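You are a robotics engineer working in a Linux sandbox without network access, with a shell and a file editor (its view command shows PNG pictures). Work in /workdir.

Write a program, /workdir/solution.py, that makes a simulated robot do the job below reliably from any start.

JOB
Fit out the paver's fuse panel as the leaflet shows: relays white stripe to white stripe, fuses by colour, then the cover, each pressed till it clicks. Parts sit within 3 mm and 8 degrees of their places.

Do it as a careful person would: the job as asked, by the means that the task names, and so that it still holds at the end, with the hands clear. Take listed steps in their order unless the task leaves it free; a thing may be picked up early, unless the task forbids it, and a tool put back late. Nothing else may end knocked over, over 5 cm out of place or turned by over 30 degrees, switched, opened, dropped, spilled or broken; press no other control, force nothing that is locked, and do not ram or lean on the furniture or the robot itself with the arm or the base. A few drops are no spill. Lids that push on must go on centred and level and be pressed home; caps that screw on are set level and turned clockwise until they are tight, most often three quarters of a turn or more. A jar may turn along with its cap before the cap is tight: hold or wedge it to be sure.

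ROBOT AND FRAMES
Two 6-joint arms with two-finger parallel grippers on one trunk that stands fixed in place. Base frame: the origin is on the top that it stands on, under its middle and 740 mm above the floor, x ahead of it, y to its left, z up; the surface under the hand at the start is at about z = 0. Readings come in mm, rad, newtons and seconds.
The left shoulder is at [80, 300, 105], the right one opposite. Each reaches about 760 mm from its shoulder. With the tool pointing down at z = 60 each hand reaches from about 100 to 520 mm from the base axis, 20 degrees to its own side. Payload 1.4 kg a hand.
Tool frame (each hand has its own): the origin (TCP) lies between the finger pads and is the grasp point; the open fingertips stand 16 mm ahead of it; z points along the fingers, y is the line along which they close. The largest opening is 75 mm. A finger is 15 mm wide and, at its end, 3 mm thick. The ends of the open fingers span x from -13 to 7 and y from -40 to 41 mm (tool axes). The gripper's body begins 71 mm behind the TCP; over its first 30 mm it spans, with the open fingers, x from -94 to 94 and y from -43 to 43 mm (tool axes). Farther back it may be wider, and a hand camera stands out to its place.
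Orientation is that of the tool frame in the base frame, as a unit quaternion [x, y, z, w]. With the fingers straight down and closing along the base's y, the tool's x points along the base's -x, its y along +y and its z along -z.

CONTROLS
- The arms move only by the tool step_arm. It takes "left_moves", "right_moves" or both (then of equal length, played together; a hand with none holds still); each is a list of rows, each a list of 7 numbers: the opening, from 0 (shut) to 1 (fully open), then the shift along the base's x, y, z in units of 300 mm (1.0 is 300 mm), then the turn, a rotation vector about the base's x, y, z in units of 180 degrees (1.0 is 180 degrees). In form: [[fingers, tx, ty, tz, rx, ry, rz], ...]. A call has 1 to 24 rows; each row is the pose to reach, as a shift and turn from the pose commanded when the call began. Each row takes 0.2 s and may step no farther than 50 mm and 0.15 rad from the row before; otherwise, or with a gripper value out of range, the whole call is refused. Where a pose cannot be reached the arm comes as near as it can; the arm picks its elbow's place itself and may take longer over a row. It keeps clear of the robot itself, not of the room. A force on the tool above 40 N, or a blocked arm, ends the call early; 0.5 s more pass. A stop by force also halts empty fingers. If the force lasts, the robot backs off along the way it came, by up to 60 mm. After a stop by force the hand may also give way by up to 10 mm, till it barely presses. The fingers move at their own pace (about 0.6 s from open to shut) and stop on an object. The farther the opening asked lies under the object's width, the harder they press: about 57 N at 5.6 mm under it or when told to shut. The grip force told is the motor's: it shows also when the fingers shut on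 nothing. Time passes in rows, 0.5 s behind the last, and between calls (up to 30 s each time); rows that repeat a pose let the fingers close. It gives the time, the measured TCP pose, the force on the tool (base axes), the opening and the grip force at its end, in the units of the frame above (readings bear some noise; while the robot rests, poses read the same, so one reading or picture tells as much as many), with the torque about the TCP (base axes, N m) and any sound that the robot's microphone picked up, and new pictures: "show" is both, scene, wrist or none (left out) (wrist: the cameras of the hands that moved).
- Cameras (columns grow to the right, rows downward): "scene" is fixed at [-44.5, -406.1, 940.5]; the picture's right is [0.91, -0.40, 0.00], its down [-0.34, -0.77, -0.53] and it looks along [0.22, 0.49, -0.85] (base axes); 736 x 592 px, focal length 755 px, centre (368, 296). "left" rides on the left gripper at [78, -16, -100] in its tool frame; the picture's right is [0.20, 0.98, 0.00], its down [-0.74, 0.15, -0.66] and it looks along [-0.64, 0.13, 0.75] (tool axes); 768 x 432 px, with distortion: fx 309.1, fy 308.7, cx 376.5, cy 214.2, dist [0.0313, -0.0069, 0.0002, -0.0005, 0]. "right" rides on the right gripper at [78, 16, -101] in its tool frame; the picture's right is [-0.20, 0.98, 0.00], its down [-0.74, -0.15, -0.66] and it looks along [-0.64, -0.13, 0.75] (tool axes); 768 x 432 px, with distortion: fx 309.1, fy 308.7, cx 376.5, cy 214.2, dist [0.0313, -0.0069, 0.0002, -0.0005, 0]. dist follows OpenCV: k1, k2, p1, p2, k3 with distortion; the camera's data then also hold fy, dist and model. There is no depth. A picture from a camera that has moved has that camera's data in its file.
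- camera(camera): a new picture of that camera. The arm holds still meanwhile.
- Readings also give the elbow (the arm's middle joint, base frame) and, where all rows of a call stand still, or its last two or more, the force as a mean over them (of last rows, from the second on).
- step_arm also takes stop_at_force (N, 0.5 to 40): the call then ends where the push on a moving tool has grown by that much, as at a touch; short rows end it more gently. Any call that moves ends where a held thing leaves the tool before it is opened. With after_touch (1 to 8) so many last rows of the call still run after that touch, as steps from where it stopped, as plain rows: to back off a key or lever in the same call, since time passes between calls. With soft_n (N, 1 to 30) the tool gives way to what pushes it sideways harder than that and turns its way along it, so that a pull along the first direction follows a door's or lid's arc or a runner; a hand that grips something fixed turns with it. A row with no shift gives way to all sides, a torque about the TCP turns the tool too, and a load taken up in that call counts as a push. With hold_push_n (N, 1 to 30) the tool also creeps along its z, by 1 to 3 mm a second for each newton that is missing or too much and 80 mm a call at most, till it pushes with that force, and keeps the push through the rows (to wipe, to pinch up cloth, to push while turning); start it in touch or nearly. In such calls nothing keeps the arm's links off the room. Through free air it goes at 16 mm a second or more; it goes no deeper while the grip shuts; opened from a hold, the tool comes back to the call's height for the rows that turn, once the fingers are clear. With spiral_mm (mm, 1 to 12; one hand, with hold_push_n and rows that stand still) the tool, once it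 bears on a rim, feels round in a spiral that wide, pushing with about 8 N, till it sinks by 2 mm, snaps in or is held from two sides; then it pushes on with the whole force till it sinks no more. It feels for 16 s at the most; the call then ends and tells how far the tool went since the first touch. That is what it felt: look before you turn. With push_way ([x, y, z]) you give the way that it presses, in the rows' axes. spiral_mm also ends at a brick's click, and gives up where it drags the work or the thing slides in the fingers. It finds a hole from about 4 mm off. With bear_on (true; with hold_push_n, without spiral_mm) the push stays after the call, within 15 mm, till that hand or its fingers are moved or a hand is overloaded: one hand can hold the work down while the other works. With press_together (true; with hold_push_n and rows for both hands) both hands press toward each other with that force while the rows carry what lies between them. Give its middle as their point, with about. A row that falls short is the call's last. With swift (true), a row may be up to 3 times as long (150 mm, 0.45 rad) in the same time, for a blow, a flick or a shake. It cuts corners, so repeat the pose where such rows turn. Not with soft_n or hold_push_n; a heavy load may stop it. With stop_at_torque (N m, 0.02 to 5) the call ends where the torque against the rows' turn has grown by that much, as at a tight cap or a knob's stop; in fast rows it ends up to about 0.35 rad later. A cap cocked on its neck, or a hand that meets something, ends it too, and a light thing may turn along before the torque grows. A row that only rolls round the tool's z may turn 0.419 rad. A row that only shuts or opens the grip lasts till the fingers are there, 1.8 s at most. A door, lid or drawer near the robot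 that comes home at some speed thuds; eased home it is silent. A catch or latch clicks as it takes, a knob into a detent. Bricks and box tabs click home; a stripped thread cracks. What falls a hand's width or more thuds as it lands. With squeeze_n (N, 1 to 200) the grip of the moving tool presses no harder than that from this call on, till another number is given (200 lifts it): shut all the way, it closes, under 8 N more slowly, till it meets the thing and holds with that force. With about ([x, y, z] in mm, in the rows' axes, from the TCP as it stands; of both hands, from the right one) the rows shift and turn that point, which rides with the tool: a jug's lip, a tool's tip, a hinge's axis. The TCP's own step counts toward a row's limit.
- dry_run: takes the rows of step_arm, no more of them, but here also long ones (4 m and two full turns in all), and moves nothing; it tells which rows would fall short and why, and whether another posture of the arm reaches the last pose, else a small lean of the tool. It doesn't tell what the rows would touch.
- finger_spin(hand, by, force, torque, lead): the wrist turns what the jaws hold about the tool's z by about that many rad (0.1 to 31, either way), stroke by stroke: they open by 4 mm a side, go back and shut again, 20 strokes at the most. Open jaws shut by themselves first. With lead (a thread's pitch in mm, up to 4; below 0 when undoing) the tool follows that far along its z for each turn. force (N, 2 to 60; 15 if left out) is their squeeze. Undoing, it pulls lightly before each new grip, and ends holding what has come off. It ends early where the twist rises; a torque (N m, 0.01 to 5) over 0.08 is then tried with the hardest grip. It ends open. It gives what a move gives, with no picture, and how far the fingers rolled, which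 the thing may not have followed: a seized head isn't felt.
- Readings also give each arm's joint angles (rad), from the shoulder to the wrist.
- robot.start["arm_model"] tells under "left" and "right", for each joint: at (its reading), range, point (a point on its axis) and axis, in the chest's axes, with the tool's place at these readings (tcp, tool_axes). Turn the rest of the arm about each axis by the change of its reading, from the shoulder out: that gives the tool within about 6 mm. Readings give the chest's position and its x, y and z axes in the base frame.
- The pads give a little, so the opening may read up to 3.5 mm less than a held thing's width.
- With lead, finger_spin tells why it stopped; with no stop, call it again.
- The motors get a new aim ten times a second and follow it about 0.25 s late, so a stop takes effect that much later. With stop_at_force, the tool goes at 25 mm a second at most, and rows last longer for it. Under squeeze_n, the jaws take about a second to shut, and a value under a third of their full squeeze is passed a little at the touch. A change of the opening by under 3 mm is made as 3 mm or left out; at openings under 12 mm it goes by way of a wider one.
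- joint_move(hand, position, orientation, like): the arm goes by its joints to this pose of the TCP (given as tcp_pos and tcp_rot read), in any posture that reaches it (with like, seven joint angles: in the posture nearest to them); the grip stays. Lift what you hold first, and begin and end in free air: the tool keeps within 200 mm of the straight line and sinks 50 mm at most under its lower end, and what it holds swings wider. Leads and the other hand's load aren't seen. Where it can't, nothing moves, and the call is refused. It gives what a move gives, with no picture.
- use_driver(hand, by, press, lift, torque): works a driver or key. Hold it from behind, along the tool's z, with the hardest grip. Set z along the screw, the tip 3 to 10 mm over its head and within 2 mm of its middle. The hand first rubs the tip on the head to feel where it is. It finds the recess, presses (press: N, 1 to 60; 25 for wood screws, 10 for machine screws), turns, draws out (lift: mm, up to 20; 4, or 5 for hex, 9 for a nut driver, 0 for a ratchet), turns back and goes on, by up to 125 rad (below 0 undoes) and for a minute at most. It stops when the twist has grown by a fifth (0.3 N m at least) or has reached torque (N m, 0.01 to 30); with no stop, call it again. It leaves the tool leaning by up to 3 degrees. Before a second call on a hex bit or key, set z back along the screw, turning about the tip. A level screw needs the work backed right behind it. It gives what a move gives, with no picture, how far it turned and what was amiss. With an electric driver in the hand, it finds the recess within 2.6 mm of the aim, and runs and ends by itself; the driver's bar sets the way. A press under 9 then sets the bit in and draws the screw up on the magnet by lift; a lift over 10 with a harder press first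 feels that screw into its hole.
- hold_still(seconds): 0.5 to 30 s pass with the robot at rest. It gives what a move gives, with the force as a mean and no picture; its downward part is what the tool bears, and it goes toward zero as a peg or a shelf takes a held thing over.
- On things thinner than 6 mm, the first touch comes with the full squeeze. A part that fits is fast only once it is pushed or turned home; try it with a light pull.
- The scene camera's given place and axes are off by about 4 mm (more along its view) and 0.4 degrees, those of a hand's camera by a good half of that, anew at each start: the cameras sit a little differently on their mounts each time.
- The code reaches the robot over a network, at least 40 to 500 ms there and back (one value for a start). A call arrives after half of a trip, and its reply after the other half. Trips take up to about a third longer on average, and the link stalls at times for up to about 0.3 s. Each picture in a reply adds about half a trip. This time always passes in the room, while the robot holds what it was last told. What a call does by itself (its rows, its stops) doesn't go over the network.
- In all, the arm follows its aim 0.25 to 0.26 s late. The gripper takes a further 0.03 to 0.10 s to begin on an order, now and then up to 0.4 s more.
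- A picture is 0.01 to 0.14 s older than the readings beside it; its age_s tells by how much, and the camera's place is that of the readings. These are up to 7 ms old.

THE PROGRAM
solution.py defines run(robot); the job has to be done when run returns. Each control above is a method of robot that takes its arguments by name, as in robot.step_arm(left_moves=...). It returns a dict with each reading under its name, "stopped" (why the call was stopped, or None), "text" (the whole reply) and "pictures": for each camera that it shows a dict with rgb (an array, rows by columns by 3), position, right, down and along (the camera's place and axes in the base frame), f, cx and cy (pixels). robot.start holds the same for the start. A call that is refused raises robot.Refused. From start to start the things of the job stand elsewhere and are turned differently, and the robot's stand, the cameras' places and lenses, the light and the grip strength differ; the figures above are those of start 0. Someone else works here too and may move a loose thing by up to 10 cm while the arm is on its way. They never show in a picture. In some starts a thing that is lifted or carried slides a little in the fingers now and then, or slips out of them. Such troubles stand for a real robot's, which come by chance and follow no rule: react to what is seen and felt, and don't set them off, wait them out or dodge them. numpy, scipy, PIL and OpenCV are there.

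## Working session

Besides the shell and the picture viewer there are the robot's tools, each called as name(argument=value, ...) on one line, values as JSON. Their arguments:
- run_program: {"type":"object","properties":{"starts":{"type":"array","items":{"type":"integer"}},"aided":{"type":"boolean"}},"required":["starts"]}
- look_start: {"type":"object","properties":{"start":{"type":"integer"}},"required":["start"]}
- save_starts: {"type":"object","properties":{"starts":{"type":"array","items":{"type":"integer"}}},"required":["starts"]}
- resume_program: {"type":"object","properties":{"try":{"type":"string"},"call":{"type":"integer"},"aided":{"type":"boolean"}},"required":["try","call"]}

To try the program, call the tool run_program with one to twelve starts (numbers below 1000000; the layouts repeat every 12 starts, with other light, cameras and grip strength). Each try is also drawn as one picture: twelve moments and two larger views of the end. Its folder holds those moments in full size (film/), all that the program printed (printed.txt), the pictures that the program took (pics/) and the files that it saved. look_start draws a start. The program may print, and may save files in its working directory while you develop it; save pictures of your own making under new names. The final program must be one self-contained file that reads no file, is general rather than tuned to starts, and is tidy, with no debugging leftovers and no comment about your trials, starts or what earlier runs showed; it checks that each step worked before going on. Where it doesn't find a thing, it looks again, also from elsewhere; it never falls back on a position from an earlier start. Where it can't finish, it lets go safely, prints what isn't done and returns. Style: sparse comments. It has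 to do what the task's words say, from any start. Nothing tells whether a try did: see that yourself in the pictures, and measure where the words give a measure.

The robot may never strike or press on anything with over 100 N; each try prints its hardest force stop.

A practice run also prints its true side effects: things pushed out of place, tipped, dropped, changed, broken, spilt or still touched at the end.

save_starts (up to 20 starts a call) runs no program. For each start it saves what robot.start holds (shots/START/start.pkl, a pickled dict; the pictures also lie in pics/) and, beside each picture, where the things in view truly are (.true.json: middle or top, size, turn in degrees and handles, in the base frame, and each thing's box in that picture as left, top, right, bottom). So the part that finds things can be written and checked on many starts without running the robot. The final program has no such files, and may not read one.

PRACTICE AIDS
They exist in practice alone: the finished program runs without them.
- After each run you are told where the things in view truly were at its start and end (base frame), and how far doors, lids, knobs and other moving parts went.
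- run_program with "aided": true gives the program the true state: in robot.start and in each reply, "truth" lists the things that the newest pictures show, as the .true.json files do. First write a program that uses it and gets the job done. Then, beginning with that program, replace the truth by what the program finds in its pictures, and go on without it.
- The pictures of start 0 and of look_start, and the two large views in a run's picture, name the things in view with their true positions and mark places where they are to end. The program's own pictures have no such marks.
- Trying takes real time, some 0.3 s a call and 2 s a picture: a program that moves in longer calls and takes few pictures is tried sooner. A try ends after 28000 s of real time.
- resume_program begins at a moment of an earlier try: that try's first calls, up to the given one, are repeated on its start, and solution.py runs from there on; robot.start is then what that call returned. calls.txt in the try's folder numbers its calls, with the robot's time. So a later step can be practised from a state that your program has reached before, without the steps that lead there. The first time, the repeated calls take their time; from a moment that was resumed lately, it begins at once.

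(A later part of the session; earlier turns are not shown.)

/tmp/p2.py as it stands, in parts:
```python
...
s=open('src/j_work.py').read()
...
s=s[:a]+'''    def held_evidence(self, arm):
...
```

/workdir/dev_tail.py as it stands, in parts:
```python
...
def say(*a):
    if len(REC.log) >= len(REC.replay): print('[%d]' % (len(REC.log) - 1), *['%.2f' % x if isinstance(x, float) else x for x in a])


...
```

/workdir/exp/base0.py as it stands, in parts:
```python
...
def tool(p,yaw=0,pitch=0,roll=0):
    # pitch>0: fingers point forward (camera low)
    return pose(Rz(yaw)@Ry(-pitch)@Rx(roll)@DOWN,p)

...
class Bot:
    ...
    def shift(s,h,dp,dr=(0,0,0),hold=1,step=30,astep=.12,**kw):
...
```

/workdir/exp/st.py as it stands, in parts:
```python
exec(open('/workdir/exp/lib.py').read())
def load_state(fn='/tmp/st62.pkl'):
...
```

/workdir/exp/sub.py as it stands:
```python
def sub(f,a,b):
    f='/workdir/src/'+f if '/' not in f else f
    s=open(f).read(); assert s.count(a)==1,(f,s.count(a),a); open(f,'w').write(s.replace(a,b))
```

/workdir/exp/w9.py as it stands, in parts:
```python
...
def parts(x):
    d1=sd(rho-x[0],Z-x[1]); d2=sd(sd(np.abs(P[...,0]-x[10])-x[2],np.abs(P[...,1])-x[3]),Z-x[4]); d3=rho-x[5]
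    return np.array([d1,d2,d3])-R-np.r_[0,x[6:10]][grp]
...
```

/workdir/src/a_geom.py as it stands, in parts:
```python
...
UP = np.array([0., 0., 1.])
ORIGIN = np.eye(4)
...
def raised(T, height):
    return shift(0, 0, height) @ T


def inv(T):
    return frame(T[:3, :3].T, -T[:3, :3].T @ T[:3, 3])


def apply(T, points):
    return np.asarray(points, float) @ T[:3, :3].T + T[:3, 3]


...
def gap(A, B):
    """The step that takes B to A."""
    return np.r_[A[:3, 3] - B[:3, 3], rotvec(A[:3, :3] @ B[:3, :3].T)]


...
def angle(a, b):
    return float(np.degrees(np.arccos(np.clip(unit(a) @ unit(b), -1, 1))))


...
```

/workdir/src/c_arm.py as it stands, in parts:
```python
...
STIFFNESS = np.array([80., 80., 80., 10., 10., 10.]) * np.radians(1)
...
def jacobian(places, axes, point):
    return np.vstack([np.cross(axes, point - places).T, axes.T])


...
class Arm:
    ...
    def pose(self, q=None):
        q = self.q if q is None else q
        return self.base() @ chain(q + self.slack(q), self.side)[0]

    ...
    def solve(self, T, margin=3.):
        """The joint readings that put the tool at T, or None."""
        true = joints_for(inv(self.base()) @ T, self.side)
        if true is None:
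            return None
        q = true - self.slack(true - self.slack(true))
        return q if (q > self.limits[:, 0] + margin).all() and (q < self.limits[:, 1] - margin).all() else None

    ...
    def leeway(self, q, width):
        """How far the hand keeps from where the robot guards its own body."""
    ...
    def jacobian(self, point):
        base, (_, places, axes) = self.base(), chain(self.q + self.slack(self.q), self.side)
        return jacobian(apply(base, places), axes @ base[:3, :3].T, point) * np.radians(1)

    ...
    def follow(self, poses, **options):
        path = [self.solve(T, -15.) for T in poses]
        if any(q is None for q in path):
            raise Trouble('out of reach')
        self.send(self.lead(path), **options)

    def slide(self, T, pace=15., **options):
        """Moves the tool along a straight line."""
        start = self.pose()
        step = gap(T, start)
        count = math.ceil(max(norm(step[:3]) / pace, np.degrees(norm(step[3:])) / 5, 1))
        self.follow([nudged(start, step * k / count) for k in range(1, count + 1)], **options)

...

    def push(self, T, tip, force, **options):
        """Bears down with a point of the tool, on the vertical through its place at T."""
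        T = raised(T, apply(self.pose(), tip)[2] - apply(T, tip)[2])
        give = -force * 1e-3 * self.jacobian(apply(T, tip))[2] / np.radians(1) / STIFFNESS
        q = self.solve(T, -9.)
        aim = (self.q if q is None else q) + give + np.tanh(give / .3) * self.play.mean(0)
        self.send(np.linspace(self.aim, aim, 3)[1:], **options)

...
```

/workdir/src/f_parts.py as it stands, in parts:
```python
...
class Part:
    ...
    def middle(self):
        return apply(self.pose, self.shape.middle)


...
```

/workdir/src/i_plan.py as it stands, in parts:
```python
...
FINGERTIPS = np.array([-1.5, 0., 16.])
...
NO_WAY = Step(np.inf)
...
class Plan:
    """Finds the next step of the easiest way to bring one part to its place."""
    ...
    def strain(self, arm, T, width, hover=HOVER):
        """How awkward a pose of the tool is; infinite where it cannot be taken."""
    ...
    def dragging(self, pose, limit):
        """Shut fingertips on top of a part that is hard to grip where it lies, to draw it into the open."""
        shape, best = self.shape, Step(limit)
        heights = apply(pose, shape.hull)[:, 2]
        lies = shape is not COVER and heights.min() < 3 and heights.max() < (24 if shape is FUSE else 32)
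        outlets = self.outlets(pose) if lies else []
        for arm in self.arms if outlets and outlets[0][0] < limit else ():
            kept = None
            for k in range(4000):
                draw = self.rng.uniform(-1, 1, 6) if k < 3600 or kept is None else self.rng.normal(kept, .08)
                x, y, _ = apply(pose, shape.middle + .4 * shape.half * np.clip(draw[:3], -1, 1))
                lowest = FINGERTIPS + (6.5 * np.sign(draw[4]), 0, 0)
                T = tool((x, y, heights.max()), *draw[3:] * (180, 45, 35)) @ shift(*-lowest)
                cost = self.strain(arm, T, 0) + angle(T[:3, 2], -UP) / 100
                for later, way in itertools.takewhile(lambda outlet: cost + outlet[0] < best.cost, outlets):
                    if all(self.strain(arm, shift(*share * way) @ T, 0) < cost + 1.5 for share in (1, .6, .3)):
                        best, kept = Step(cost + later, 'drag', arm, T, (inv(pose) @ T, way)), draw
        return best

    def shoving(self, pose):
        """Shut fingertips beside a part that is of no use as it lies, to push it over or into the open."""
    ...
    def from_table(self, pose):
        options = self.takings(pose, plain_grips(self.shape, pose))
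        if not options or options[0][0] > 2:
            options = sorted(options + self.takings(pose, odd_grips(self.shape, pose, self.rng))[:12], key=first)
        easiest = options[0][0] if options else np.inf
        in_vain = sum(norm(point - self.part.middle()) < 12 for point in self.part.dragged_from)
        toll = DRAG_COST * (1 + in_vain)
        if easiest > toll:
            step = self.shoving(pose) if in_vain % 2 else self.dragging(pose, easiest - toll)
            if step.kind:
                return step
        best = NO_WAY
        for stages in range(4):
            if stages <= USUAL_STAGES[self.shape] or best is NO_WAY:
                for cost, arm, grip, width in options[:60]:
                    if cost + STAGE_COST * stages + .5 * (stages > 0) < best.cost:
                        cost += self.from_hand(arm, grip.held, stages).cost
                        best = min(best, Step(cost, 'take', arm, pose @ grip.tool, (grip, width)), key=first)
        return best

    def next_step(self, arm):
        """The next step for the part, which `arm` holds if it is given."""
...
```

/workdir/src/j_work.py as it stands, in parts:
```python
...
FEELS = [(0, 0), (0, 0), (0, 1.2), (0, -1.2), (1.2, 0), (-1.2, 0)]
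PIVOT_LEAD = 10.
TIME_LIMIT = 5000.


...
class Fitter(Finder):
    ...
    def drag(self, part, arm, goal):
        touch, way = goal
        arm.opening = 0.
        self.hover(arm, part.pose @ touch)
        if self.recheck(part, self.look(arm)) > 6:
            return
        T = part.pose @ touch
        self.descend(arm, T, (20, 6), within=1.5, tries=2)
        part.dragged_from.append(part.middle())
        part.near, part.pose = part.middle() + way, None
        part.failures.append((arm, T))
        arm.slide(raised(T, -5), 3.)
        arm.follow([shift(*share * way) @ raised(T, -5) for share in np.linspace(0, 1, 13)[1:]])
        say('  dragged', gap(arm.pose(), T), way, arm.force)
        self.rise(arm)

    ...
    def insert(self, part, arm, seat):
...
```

View /workdir/runs/031_start170/pics/000_scene.png

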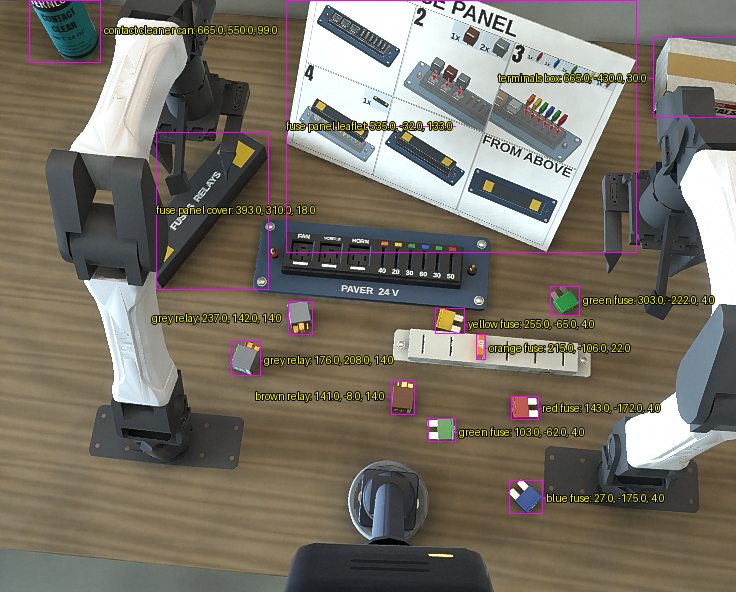

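View /workdir/runs/030_start170/film.png

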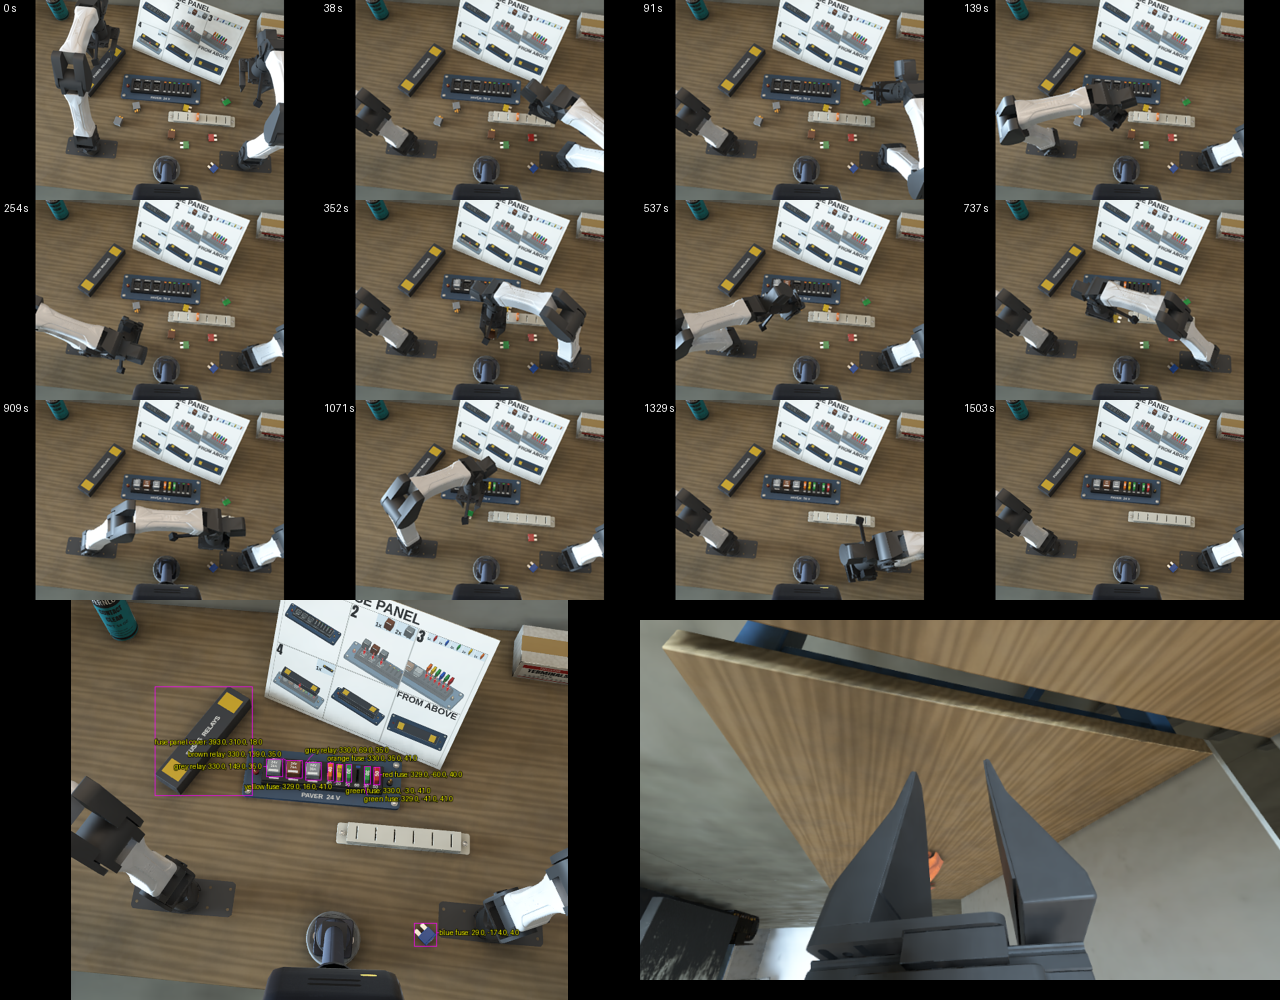

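```bash
cd /workdir; for d in runs/0*_start*; do n=${d##*start}; if [ $((n%12)) = 2 ] && [ -f $d/say.txt ]; then echo "--- $d $(ls $d | tr '\n' ' ')"; grep -E -A0 "blue|dragged" $d/say.txt | grep -E "==|dragged|^blue" | cut -c1-170 | head -24; fi; done 2>/dev/null | tail -90
```

```text
[186] == blue fuse insert right 0.07 [  1. -79.  69.] tilt 18 t=411
--- runs/023_start38 calls.txt film.png log.pkl printed.txt say.txt solution.py 
[94] == blue fuse drag left 1.73 [-302. -223.   23.] tilt 44 t=203
[112]   dragged [13.68 45.24 -0.37 -0.03 -0.   -0.01] [1.2, -8.9, 1.1]
[126] == blue fuse take right 2.77 [-290. -180.   17.] tilt 0 t=287
[153] == blue fuse set_down right 2.13 [-105.    5.   21.] tilt 1 t=312
[164] == blue fuse take right 0.50 [-115.   15.   17.] tilt 0 t=333
[178] == blue fuse pivot right 0.50 [  45. -100.   56.] tilt 47 t=356
[190] == blue fuse insert right 0.05 [  0. -81.  69.] tilt 13 t=379
--- runs/023_start50 calls.txt film.png log.pkl printed.txt say.txt solution.py 
[92] == blue fuse drag left 1.32 [-303. -218.   23.] tilt 41 t=224
[110]   dragged [12.8  45.37  0.42 -0.03  0.   -0.01] [-0.9, -8.5, 1.3]
[116] == blue fuse take right 2.80 [-290. -182.   17.] tilt 0 t=114
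[145] == blue fuse set_down right 2.13 [-113.   14.   21.] tilt 1 t=340
[158] == blue fuse take right 0.50 [-106.    8.   17.] tilt 0 t=362
[174] == blue fuse pivot right 0.49 [  48. -100.   54.] tilt 48 t=391
[184] == blue fuse insert right 0.05 [  1. -77.  68.] tilt 14 t=414
--- runs/023_start62 calls.txt film.png log.pkl printed.txt say.txt solution.py 
[94] == blue fuse drag left 1.13 [-306. -219.   23.] tilt 43 t=211
[114]   dragged [13.15 43.46  0.49 -0.04  0.01 -0.01] [-0.7, -9.1, 0.9]
[122] == blue fuse take right 3.06 [-290. -181.   19.] tilt 15 t=130
[146] == blue fuse set_down right 2.17 [-105.    4.   21.] tilt 12 t=328
[157] == blue fuse take right 0.50 [-116.   15.   17.] tilt 0 t=350
[173] == blue fuse pivot right 0.48 [  48. -100.   53.] tilt 46 t=376
[185] == blue fuse insert right 0.06 [  1. -79.  67.] tilt 16 t=401
--- runs/023_start74 calls.txt film.png log.pkl printed.txt say.txt solution.py 
[92] == blue fuse drag left 1.15 [-305. -219.   23.] tilt 44 t=191
[114]   dragged [13.83 45.22 -0.49 -0.03  0.   -0.01] [0.0, -8.6, 0.7]
[120] == blue fuse take right 2.98 [-293. -185.   19.] tilt 15 t=118
[145] == blue fuse set_down right 2.20 [-109.    9.   22.] tilt 17 t=292
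[156] == blue fuse take right 0.50 [-114.   15.   17.] tilt 0 t=312
[171] == blue fuse pivot right 0.48 [  46. -100.   55.] tilt 45 t=334
[181] == blue fuse insert right 0.06 [  1. -80.  68.] tilt 14 t=355
--- runs/024_start98 calls.txt film.png printed.txt say.txt solution.py 
[718] == blue fuse drag left 1.64 [-308. -221.   22.] tilt 46 t=1359
[728] == blue fuse drag left 2.24 [-303. -217.   23.] tilt 45 t=1393
[746] == blue fuse drag left 2.15 [-303. -217.   22.] tilt 41 t=1438
[770] == blue fuse drag left 2.80 [-311. -218.   24.] tilt 44 t=1513
[796]   dragged [11.35 43.72  4.9  -0.07  0.01 -0.02] [14.24 53.13  0.  ] [0.6, -9.2, -0.8]
[804] == blue fuse drag left 2.13 [-302. -217.   23.] tilt 44 t=1605
[812] == blue fuse drag left 2.17 [-303. -218.   21.] tilt 43 t=1637
[822] == blue fuse drag left 1.51 [-304. -217.   22.] tilt 46 t=1669
[898] == blue fuse drag left 3.50 [-304. -219.   25.] tilt 40 t=1865
blue fuse: there is no clear way
[898] == blue fuse drag left 3.82 [-302. -222.   23.] tilt 42 t=1865
blue fuse: there is no clear way
[898] == blue fuse drag left 4.16 [-307. -225.   23.] tilt 43 t=1865
blue fuse: there is no clear way
[898] == blue fuse drag left 3.61 [-310. -222.   25.] tilt 16 t=1865
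blue fuse: there is no clear way
[898] == blue fuse drag left 4.36 [-301. -221.   23.] tilt 43 t=1865
blue fuse: there is no clear way
[898] == blue fuse drag right 3.24 [-305. -219.   25.] tilt 43 t=1814
[924]   dragged [-27.17  42.27   1.99  -0.05  -0.    -0.01] [-27.5   47.63   0.  ] [0.6, -8.0, 6.9]
[936] == blue fuse drag left 2.80 [-302. -219.   23.] tilt 41 t=1913
[952] == blue fuse drag left 2.85 [-312. -221.   25.] tilt 30 t=2018
[964]   dragged [12.11 47.16 -1.42 -0.02  0.02 -0.01] [14.24 53.13  0.  ] [1.6, -9.4, 0.8]
[972] == blue fuse take right 3.09 [-290. -180.   17.] tilt 0 t=1989
--- runs/025_start122 calls.txt film.png printed.txt say.txt solution.py 
[557] == blue fuse drag left 1.74 [-306. -220.   23.] tilt 46 t=954
[575]   dragged [27.16 45.43 -7.87 -0.01  0.   -0.  ] [27.5  47.63  0.  ] [0.6, -8.6, -1.3]
[583] == blue fuse drag left 1.96 [-301. -215.   23.] tilt 45 t=1001
[597]   dragged [13.07 49.89 -7.85 -0.01  0.01 -0.01] [14.24 53.13  0.  ] [0.7, -9.5, -0.9]
[611] == blue fuse drag left 0.99 [-308. -209.   25.] tilt 31 t=1049
[633]   dragged [25.65 42.45 -0.62 -0.03  0.02 -0.01] [27.5  47.63  0.  ] [1.0, -8.4, -0.4]
[641] == blue fuse take right 2.89 [-278. -180.   19.] tilt 15 t=1090
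[665] == blue fuse set_down right 2.26 [-142.   41.   22.] tilt 15 t=1169
[674] == blue fuse take right 0.55 [-134.   39.   17.] tilt 0 t=1186
[688] == blue fuse pivot right 0.51 [  45. -100.   53.] tilt 51 t=1210
[698] == blue fuse insert right 0.06 [  0. -81.  68.] tilt 17 t=1232
--- runs/027_start134 calls.txt film.png printed.txt say.txt solution.py 
[679] == blue fuse drag left 2.60 [-306. -227.   32.] tilt 41 t=1039
[683] == blue fuse drag left 1.82 [-307. -221.   25.] tilt 46 t=1054
[699]   dragged [24.93 38.45  4.36 -0.05 -0.   -0.01] [27.5  47.63  0.  ] [-1.9, -8.7, 0.9]
[709] == blue fuse drag left 2.49 [-303. -219.   23.] tilt 43 t=1102
[721]   dragged [12.43 44.37  0.04 -0.04  0.   -0.01] [14.24 53.13  0.  ] [-0.4, -9.6, 1.6]
[726] == blue fuse take right 3.16 [-291. -182.   17.] tilt 0 t=965
[755] == blue fuse set_down right 2.25 [-176.   41.   21.] tilt 0 t=1178
[767] == blue fuse take right 0.55 [-163.   40.   17.] tilt 0 t=1199
[779] == blue fuse pivot right 0.50 [  44. -100.   54.] tilt 52 t=1220
[791] == blue fuse insert right 0.06 [ -0. -80.  69.] tilt 17 t=1243
--- runs/028_start158 calls.txt film.png printed.txt say.txt solution.py 
[562] == blue fuse drag left 2.19 [-307. -221.   28.] tilt 48 t=1094
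[580] == blue fuse drag left 2.53 [-304. -219.   23.] tilt 45 t=1136
[604]   dragged [12.82 43.61 -0.63 -0.04  0.01 -0.01] [14.24 53.13  0.  ] [0.5, -8.7, 1.1]
[612] == blue fuse take right 3.38 [-290. -182.   17.] tilt 0 t=1181
[638] == blue fuse set_down right 2.25 [-176.   39.   20.] tilt 0 t=1276
[650] == blue fuse take right 0.55 [-163.   40.   17.] tilt 0 t=1301
[664] == blue fuse pivot right 0.54 [  47. -100.   55.] tilt 47 t=1329
[677] == blue fuse insert right 0.08 [  0. -79.  68.] tilt 16 t=1357
```

```bash
cd /workdir; for r in 025_start122 027_start134 028_start158; do echo "--- $r"; awk '/== blue fuse drag/{f=1} /== blue fuse set_down/{f=0} f' runs/$r/say.txt | grep -v -E "try |way round|reset|sight" | cut -c1-150 | head -42; done; ls runs/025_start122 runs/028_start158
```

```text
--- 025_start122
[557] == blue fuse drag left 1.74 [-306. -220.   23.] tilt 46 t=954
[561] recheck blue fuse 1.75 [0.77 0.15 1.  ] 
[567]   down 20 [ 0.31 -2.1   2.1  -0.7  -0.08  0.25]
[571]   down 6 [ 0.26  0.41  0.77 -0.12  0.1  -0.01]
[575]   dragged [27.16 45.43 -7.87 -0.01  0.   -0.  ] [27.5  47.63  0.  ] [0.6, -8.6, -1.3]
[583]   fit blue fuse [-305.06 -227.65    4.1 ] [-0.66 -0.75  0.  ] 2 0.76 0.71
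[583] == blue fuse drag left 1.96 [-301. -215.   23.] tilt 45 t=1001
[589] recheck blue fuse 1.49 [0.69 0.08 1.  ] 
[591]   down 20 [ 0.63  0.63  2.26 -0.25 -0.02  0.26]
[593]   down 6 [ 0.27  0.34  2.73 -0.33  0.01  0.08]
[597]   dragged [13.07 49.89 -7.85 -0.01  0.01 -0.01] [14.24 53.13  0.  ] [0.7, -9.5, -0.9]
[611]   fit blue fuse [-302.83 -219.92    4.1 ] [-0.67 -0.74  0.  ] 2 0.64 0.91
[611] == blue fuse drag left 0.99 [-308. -209.   25.] tilt 31 t=1049
[623] recheck blue fuse 2.49 [1.11 0.96 0.29] 
[627]   down 20 [ 0.02 -1.57  0.77 -0.55 -0.08 -0.02]
[629]   down 6 [-0.06 -0.25  2.11 -0.13  0.    0.3 ]
[633]   dragged [25.65 42.45 -0.62 -0.03  0.02 -0.01] [27.5  47.63  0.  ] [1.0, -8.4, -0.4]
[641]   fit blue fuse [-279.21 -181.42    4.1 ] [-0.71 -0.7   0.  ] 2 0.79 0.74
[641] == blue fuse take right 2.89 [-278. -180.   19.] tilt 15 t=1090
[651] recheck blue fuse 1.89 [0.93 1.   1.  ] 
[653]   down 26 [-0.21 -0.83 -1.2  -0.14  0.03  0.07]
[658]   down 13 [-0.09 -1.4  -0.99 -0.15 -0.02  0.14]
[663]   down 0 [ 0.47  0.36  1.15  0.32 -0.17  0.32]
[664] gripped 27.60 28.60
[665] measure blue fuse 0.86 lean -105 [ 8.8  0.2 19.1] 0.90 
--- 027_start134
[679] == blue fuse drag left 2.60 [-306. -227.   32.] tilt 41 t=1039
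[683] recheck blue fuse 6.49 [0.66 1.   1.  ] 
[683] == blue fuse drag left 1.82 [-307. -221.   25.] tilt 46 t=1054
[687] recheck blue fuse 4.70 [0.94 0.34 1.  ] 
[693]   down 20 [-0.93  0.1   1.13 -0.11  0.44 -0.41]
[695]   down 6 [ 0.45 -0.08 -0.63  0.07 -0.04 -0.14]
[699]   dragged [24.93 38.45  4.36 -0.05 -0.   -0.01] [27.5  47.63  0.  ] [-1.9, -8.7, 0.9]
[709]   fit blue fuse [-306.76 -229.94    4.1 ] [-0.66 -0.76  0.  ] 2 0.83 0.95
[709] == blue fuse drag left 2.49 [-303. -219.   23.] tilt 43 t=1102
[713] recheck blue fuse 0.59 [0.83 0.23 1.  ] 
[715]   down 20 [-0.29 -0.55  0.76 -0.39 -0.02 -0.34]
[717]   down 6 [-0.6  -0.65  1.52 -0.42  0.02 -0.18]
[721]   dragged [12.43 44.37  0.04 -0.04  0.   -0.01] [14.24 53.13  0.  ] [-0.4, -9.6, 1.6]
[726]   fit blue fuse [-294.83 -186.62    4.1 ] [-0.69 -0.72  0.  ] 2 0.89 0.81
[726] == blue fuse take right 3.16 [-291. -182.   17.] tilt 0 t=965
[736] recheck blue fuse 1.41 [0.9 1.  1. ] 
[740]   down 26 [ 0.54  0.29 -0.02  0.22  0.19 -0.22]
[746]   down 13 [-0.8   0.25 -1.01 -0.12  0.16  0.06]
[752]   down 0 [ 0.33  0.66  1.3   0.33  0.28 -0.12]
[753] gripped 27.30 28.60
[755] measure blue fuse 1.50 lean -90 [16.7  0.1 15. ] 0.90 
--- 028_start158
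[562] == blue fuse drag left 2.19 [-307. -221.   28.] tilt 48 t=1094
[566] recheck blue fuse 7.26 [0.74 0.26 1.  ] 
[580]   fit blue fuse [-307.18 -229.32    2.85] [-0.67 -0.74  0.07] 2 0.71 0.95
[580] == blue fuse drag left 2.53 [-304. -219.   23.] tilt 45 t=1136
[594] recheck blue fuse 2.41 [0.63 0.09 1.  ] 
[598]   down 20 [ 0.    0.29 -0.5   0.23 -0.13  0.07]
[600]   down 6 [ 0.27 -0.12  2.78 -0.08 -0.22 -0.12]
[604]   dragged [12.82 43.61 -0.63 -0.04  0.01 -0.01] [14.24 53.13  0.  ] [0.5, -8.7, 1.1]
[612]   fit blue fuse [-294.37 -186.78    4.1 ] [-0.68 -0.74  0.  ] 2 0.74 0.56
[612] == blue fuse take right 3.38 [-290. -182.   17.] tilt 0 t=1181
[622] recheck blue fuse 1.55 [0.91 1.   1.  ] 
[625]   down 26 [ 0.84  0.8  -1.26  0.22 -0.12  0.18]
[629]   down 13 [-0.36  0.   -0.31  0.08  0.17 -0.19]
[635]   down 0 [ 0.32  0.51  0.93  0.18 -0.09  0.16]
[636] gripped 27.50 28.60
[638] measure blue fuse 1.45 lean -90 [16.5  0.2 14.3] 0.98 
runs/025_start122:
calls.txt
film.png
printed.txt
say.txt
solution.py

runs/028_start158:
calls.txt
film.png
printed.txt
say.txt
solution.py
```

```bash
cd /workdir; cat > exp/dr.py <<'E'
import glob,re,sys,numpy as np
for d in sorted(glob.glob('runs/0*_start*/say.txt')):
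    if int(d[5:8])<int(sys.argv[1]): continue
    L=open(d).read().splitlines()
    for i,l in enumerate(L):
        if 'dragged [' in l:
            p=[x for x in L[:i] if '==' in x][-1]; name=' '.join(p.split('== ')[1].split()[:2])
            n=next((x for x in L[i:] if '== '+name in x),'')
            f=lambda s:np.array(re.findall(r'\[([-\d\. ]+)\] tilt',s)[0].split(),float) if s else np.zeros(3)
            g=np.array(re.findall(r'dragged \[([^\]]+)\]',l)[0].split(),float)
            print(d[5:-8],name,p.split()[5],f(p),'tilt',p.split('tilt ')[1].split()[0],'gap',g[:3].round(),'next',n.split()[4] if n else '',(f(n)-f(p))[:2])
E
python exp/dr.py 20 | tail -50
```

```text
024_start105 green fuse left [-259.  -64.   24.] tilt 0 gap [47.  9. -1.] next take [40. 16.]
024_start107 green fuse right [-193. -195.   25.] tilt 18 gap [-4. 50. -1.] next take [-3. 44.]
024_start107 red fuse right [-191. -313.   25.] tilt 12 gap [ 41. -21.  -0.] next take [ 41. -20.]
024_start96 green fuse left [-161.  -64.   24.] tilt 0 gap [-52.  -2.  -1.] next take [-43. -16.]
024_start96 red fuse right [-196. -336.   24.] tilt 0 gap [42. -1. -2.] next take [32. -9.]
024_start98 blue fuse left [-311. -218.   24.] tilt 44 gap [11. 44.  5.] next drag [9. 1.]
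024_start98 blue fuse right [-305. -219.   25.] tilt 43 gap [-27.  42.   2.] next drag [3. 0.]
024_start98 blue fuse left [-312. -221.   25.] tilt 30 gap [12. 47. -1.] next take [22. 41.]
024_start99 blue fuse left [-221. -217.   24.] tilt 1 gap [27. 42. -6.] next take [ 1. 14.]
025_start120 green fuse left [-160.  -64.   24.] tilt 0 gap [-53.  -2.  -1.] next take [-46. -17.]
025_start120 red fuse right [-195. -335.   24.] tilt 0 gap [ 42. -15.   0.] next take [ 35. -23.]
025_start122 blue fuse left [-306. -220.   23.] tilt 46 gap [27. 45. -8.] next drag [5. 5.]
025_start122 blue fuse left [-301. -215.   23.] tilt 45 gap [13. 50. -8.] next drag [-7.  6.]
025_start122 blue fuse left [-308. -209.   25.] tilt 31 gap [26. 42. -1.] next take [30. 29.]
025_start123 blue fuse left [-222. -217.   24.] tilt 1 gap [28. 47. -5.] next take [ 2. 13.]
025_start129 green fuse left [-259.  -65.   24.] tilt 0 gap [49. 10. -1.] next take [43. 12.]
025_start131 green fuse right [-193. -195.   25.] tilt 18 gap [-4. 51. -2.] next take [ 7. 48.]
025_start131 red fuse right [-189. -314.   25.] tilt 12 gap [ 42. -21.  -1.] next take [ 39. -19.]
026_start129 orange fuse left [-118.   96.   42.] tilt 0 gap [  9. -39.  -4.] next take [  4. -44.]
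027_start132 green fuse left [-160.  -64.   24.] tilt 0 gap [-51.  -2.  -1.] next take [-46. -18.]
027_start132 red fuse right [-197. -339.   27.] tilt 0 gap [53.  1. -4.] next take [30. -6.]
027_start134 blue fuse left [-307. -221.   25.] tilt 46 gap [25. 38.  4.] next drag [4. 2.]
027_start134 blue fuse left [-303. -219.   23.] tilt 43 gap [12. 44.  0.] next take [12. 37.]
027_start135 blue fuse left [-222. -217.   24.] tilt 1 gap [29. 46. -7.] next take [-1. 11.]
027_start136 brown relay left [-200.   48.   44.] tilt 1 gap [44.  3. -1.] next take [36.  5.]
027_start136 yellow fuse left [-261.  -60.   24.] tilt 1 gap [ 49. -16.  -1.] next take [ 40. -11.]
027_start136 green fuse left [-241. -192.   24.] tilt 1 gap [51.  7. -1.] next take [38. 14.]
027_start138 orange fuse right [-254.  -83.   24.] tilt 0 gap [38. 40. -3.] next take [15. 33.]
027_start141 orange fuse right [-67. -86.  42.] tilt 1 gap [-11. -42.  -6.] next take [-13. -33.]
027_start141 green fuse left [-259.  -65.   24.] tilt 0 gap [46. 11. -1.] next take [39. 17.]
027_start143 green fuse right [-193. -195.   25.] tilt 17 gap [-5. 50. -2.] next take [ 5. 48.]
027_start143 red fuse right [-191. -313.   25.] tilt 11 gap [ 42. -21.  -1.] next take [ 42. -20.]
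027_start153 green fuse left [-259.  -65.   24.] tilt 0 gap [52.  9. -1.] next take [45. 11.]
028_start156 green fuse left [-160.  -64.   24.] tilt 0 gap [-47.  -3.  -1.] next take [-42. -17.]
028_start158 blue fuse left [-304. -219.   23.] tilt 45 gap [13. 44. -1.] next take [14. 37.]
028_start159 blue fuse left [-222. -217.   24.] tilt 2 gap [39. 38. -6.] next take [ 1. 12.]
028_start164 yellow fuse left [101. -95.  38.] tilt 11 gap [-29.  49. -10.] next drag [ -2. -47.]
028_start164 yellow fuse right [102. -93.  39.] tilt 5 gap [-27.  49.  -1.] next drag [ -2. -13.]
028_start164 yellow fuse left [ 100. -106.   38.] tilt 14 gap [-30.  47. -11.] next drag [3. 3.]
028_start164 yellow fuse right [ 103. -103.   39.] tilt 5 gap [-27.  48.  -1.] next drag [-3.  8.]
028_start164 yellow fuse right [102. -96.  39.] tilt 7 gap [-27.  48.  -2.] next drag [3. 2.]
028_start164 yellow fuse right [105. -94.  40.] tilt 8 gap [-27.  49.  -4.] next drag [1. 2.]
028_start164 yellow fuse right [106. -92.  39.] tilt 9 gap [-28.  47.  -4.] next drag [ -5. -10.]
028_start164 yellow fuse left [ 101. -102.   38.] tilt 16 gap [-29.  48. -12.] next drag [1. 6.]
028_start164 yellow fuse right [ 104. -112.   39.] tilt 10 gap [-28.  50.  -6.] next drag [-3.  9.]
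028_start164 yellow fuse right [ 101. -103.   40.] tilt 9 gap [-27.  47.  -6.] next drag [ 0. -3.]
028_start165 green fuse left [-259.  -66.   24.] tilt 0 gap [50. 11. -1.] next take [43. 11.]
028_start167 green fuse right [-193. -197.   25.] tilt 19 gap [-3. 52. -1.] next take [-1. 46.]
028_start167 red fuse right [-192. -317.   25.] tilt 11 gap [ 43. -23.  -1.] next take [ 43. -19.]
028_start177 green fuse left [-259.  -65.   24.] tilt 0 gap [49. 11. -1.] next take [43. 12.]
```

```bash
cd /workdir; export OMP_NUM_THREADS=1 OPENBLAS_NUM_THREADS=1; cat > /tmp/fix2.py <<'E'
import sys; sys.path.insert(0,'/workdir/exp')
from sub import sub
sub('src/i_plan.py', '''            step = self.shoving(pose) if in_vain % 2 else self.dragging(pose, easiest - toll)
''', '''            step = self.shoving(pose) if in_vain % 2 else NO_WAY
            step = step if step.kind else self.dragging(pose, easiest - toll)
''')
sub('src/c_arm.py', '''    def push(self, T, tip, force, **options):
''', '''    def softness(self, point):
        """By how many mm a point of the tool yields to a vertical newton."""
        return 1e-3 * self.jacobian(point)[2] ** 2 @ (1 / np.radians(STIFFNESS))

    def push(self, T, tip, force, **options):
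''')
sub('src/j_work.py', '''        arm.slide(raised(T, -5), 3.)
        arm.follow([shift(*share * way) @ raised(T, -5) for share in np.linspace(0, 1, 13)[1:]])
''', '''        pressed = raised(T, -max(5., DRAG_FORCE * arm.softness(apply(T, FINGERTIPS))))
        arm.slide(pressed, 3., hold=2)
        say('  touched', gap(arm.pose(), T), float(pressed[2, 3] - T[2, 3]))
        arm.follow([shift(*share * way) @ pressed for share in np.linspace(0, 1, 13)[1:]])
''')
sub('src/j_work.py', "PIVOT_LEAD = 10.\n", "PIVOT_LEAD = 10.\nDRAG_FORCE = 1.8\n")
E
python /tmp/fix2.py; cat > exp/q6.py <<'E'
exec(open('/workdir/exp/st.py').read())
import time
for st in map(int,sys.argv[1:]):
    b=load_state(f'/tmp/st{st}.pkl'); part=b.parts[6]
    for a in b.arms: a.part=None
    for k in range(3):
        t=time.time(); pl=Plan(b,part); s=pl.next_step(None)
        if s.kind is None: print(st,k,'none'); part.failures.append((b.arms[0],ORIGIN)); continue
        a=s.arm; q=a.solve(s.tool); a.q=q; soft=a.softness(apply(s.tool,FINGERTIPS)); a.q=a.home
        qd=a.solve(raised(s.tool,-1.8*soft))
        ux=inv(b.stand)[:3,:3]
        print(st,k,s.kind,a.name,'cost %.2f tilt %.0f soft %.1f'%(s.cost,angle(s.tool[:3,2],-UP),soft),'x',ux@s.tool[:3,0],'z',ux@s.tool[:3,2],'way',s.goal[1].round() if s.kind=='drag' else '','lee %.0f %.0f'%(a.leeway(q,0),a.leeway(qd,0)),q.round(),'%.0fs'%(time.time()-t))
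        part.failures.append((a,s.tool)); part.dragged_from.append(part.middle())
b=load_state('/tmp/st14.pkl'); a=b.arms[0]
for p in ((-100,0,22),(-250,-100,22),(-200,200,22),(-220,-217,22)):
    T=tool(p,-40,0); a.q=a.solve(T); print(p,None if a.q is None else a.softness(apply(T,FINGERTIPS)))
E
python exp/q6.py 14 50 74
```

```text
14 0 drag left cost 1.91 tilt 45 soft 5.9 x [ 0.49  0.51 -0.71] z [-0.45 -0.55 -0.7 ] way [28. 48.  0.] lee 12 11 [ 88.  23. 106.   9.  60. -31.] 16s
14 1 drag left cost 2.29 tilt 26 soft 5.6 x [-0.95 -0.19  0.24] z [-0.14 -0.41 -0.9 ] way [28. 48.  0.] lee 8 8 [ 87.  24. 104.  24.  78. 107.] 19s
14 2 drag left cost 2.15 tilt 35 soft 6.2 x [-0.98  0.11  0.17] z [-0.2  -0.54 -0.82] way [28. 48.  0.] lee 9 9 [ 86.  21. 112.   9.  74.  90.] 24s
50 0 drag left cost 2.08 tilt 43 soft 5.2 x [ 0.61  0.4  -0.68] z [-0.52 -0.44 -0.73] way [14. 53.  0.] lee 11 10 [ 87.  26.  99.  21.  55. -45.] 15s
50 1 drag left cost 2.45 tilt 36 soft 5.8 x [-0.84 -0.15  0.52] z [-0.42 -0.42 -0.81] way [14. 53.  0.] lee 8 8 [ 81.  28. 106.  19.  59. 106.] 18s
50 2 drag left cost 2.60 tilt 22 soft 5.1 x [-0.93 -0.22  0.31] z [-0.24 -0.3  -0.92] way [14. 53.  0.] lee 7 7 [ 85.  29.  95.  35.  72. 106.] 14s
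74 0 drag left cost 1.73 tilt 45 soft 5.7 x [ 0.54  0.47 -0.7 ] z [-0.47 -0.52 -0.71] way [28. 48.  0.] lee 13 11 [ 88.  24. 104.  12.  59. -35.] 15s
74 1 drag left cost 1.71 tilt 45 soft 5.7 x [ 0.68  0.27 -0.68] z [-0.51 -0.49 -0.71] way [28. 48.  0.] lee 13 13 [ 88.  23. 105.  13.  56. -50.] 18s
74 2 drag left cost 2.42 tilt 44 soft 5.8 x [ 0.78  0.08 -0.62] z [-0.52 -0.46 -0.72] way [28. 48.  0.] lee 8 8 [ 88.  23. 105.  15.  55. -64.] 18s
(-100, 0, 22) 1.6087400075812865
(-250, -100, 22) 2.0713943410404347
(-200, 200, 22) 0.7359749757862338
(-220, -217, 22) 3.2707742563451214
```

```bash
cd /workdir; export OMP_NUM_THREADS=1 OPENBLAS_NUM_THREADS=1; python - <<'E'
import sys; sys.path.insert(0,'/workdir/exp')
from sub import sub
sub('src/i_plan.py', "cost = self.strain(arm, T, 0) + angle(T[:3, 2], -UP) / 100", "cost = self.strain(arm, T, 0) + (angle(T[:3, 2], -UP) / 40) ** 2")
E
(python exp/q6.py 14 26 38 > /tmp/a.txt &  python exp/q6.py 50 62 74 > /tmp/b.txt; wait); grep -h drag /tmp/a.txt /tmp/b.txt;  grep -h -E "none|take" /tmp/a.txt /tmp/b.txt; ls exp/o*.py; cat exp/o1.py exp/o2.py | head -40
```

```text
14 0 drag left cost 2.60 tilt 45 soft 5.8 x [ 0.59  0.41 -0.69] z [-0.48 -0.52 -0.71] way [28. 48.  0.] lee 13 11 [ 88.  23. 105.  12.  58. -40.] 20s
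14 1 drag left cost 2.42 tilt 24 soft 5.5 x [-0.97 -0.17  0.2 ] z [-0.12 -0.4  -0.91] way [28. 48.  0.] lee 7 7 [ 88.  25. 102.  26.  80. 105.] 28s
14 2 drag left cost 2.75 tilt 32 soft 6.0 x [-0.98  0.05  0.17] z [-0.17 -0.5  -0.85] way [28. 48.  0.] lee 7 7 [ 87.  22. 109.  14.  76.  93.] 22s
26 0 drag left cost 3.35 tilt 27 soft 5.4 x [-0.91 -0.18  0.37] z [-0.29 -0.36 -0.89] way [14. 53.  0.] lee 5 5 [ 85.  28.  99.  29.  69. 106.] 23s
26 1 drag left cost 2.75 tilt 40 soft 5.1 x [ 0.61  0.46 -0.64] z [-0.48 -0.43 -0.76] way [14. 53.  0.] lee 12 10 [ 88.  27.  97.  23.  58. -42.] 21s
26 2 drag left cost 3.26 tilt 39 soft 5.1 x [ 0.43  0.65 -0.63] z [-0.44 -0.46 -0.77] way [14. 53.  0.] lee 10 9 [ 89.  28.  94.  23.  61. -26.] 16s
38 0 drag left cost 2.40 tilt 44 soft 5.7 x [ 0.58  0.43 -0.69] z [-0.48 -0.51 -0.72] way [28. 48.  0.] lee 14 12 [ 88.  24. 104.  13.  58. -39.] 20s
38 1 drag left cost 2.10 tilt 19 soft 4.9 x [-0.95 -0.21  0.23] z [-0.16 -0.29 -0.94] way [28. 48.  0.] lee 8 8 [ 87.  29.  93.  37.  77. 106.] 36s
38 2 drag left cost 2.48 tilt 29 soft 5.7 x [-0.98 -0.03  0.18] z [-0.15 -0.45 -0.88] way [28. 48.  0.] lee 8 8 [ 87.  23. 106.  20.  78.  97.] 21s
50 0 drag left cost 3.04 tilt 19 soft 4.9 x [-0.92 -0.3   0.26] z [-0.18 -0.27 -0.95] way [14. 53.  0.] lee 6 5 [ 87.  30.  92.  39.  76. 111.] 17s
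50 1 drag left cost 2.69 tilt 41 soft 5.2 x [ 0.66  0.38 -0.65] z [-0.5  -0.43 -0.75] way [14. 53.  0.] lee 11 9 [ 88.  26.  98.  23.  57. -48.] 19s
50 2 drag left cost 3.05 tilt 41 soft 5.4 x [ 0.51  0.55 -0.66] z [-0.45 -0.48 -0.75] way [14. 53.  0.] lee 10 8 [ 89.  27.  98.  19.  60. -33.] 17s
62 0 drag left cost 2.75 tilt 35 soft 4.7 x [ 0.81 -0.37 -0.45] z [-0.54 -0.21 -0.81] way [28. 48.  0.] lee 11 9 [  89.   31.   88.   43.   54. -103.] 16s
62 1 drag left cost 2.20 tilt 21 soft 5.1 x [-0.96 -0.19  0.23] z [-0.16 -0.32 -0.93] way [28. 48.  0.] lee 9 8 [ 87.  28.  96.  34.  77. 105.] 20s
62 2 drag left cost 2.61 tilt 27 soft 5.5 x [-0.99  0.    0.17] z [-0.15 -0.43 -0.89] way [28. 48.  0.] lee 7 7 [ 87.  24. 104.  22.  78.  95.] 17s
74 0 drag left cost 2.31 tilt 24 soft 5.4 x [-0.96 -0.19  0.23] z [-0.15 -0.37 -0.92] way [28. 48.  0.] lee 8 8 [ 88.  25. 101.  28.  78. 106.] 17s
74 1 drag left cost 2.33 tilt 44 soft 5.6 x [ 0.55  0.47 -0.69] z [-0.47 -0.52 -0.72] way [28. 48.  0.] lee 14 12 [ 88.  23. 104.  13.  59. -36.] 23s
74 2 drag left cost 2.91 tilt 33 soft 4.3 x [ 0.8  -0.41 -0.43] z [-0.53 -0.15 -0.84] way [28. 48.  0.] lee 9 8 [  88.   33.   84.   50.   55. -108.] 17s
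exp/o1.py
exp/o2.py
exp/o3.py
exp/o4.py
exp/o5.py
ORDER = lambda relays, fuses: fuses[1:4]
TIME_LIMIT = 620.
ORDER = lambda relays, fuses: relays * 2 + fuses * 2 + relays + fuses
TIME_LIMIT = 1900.
```

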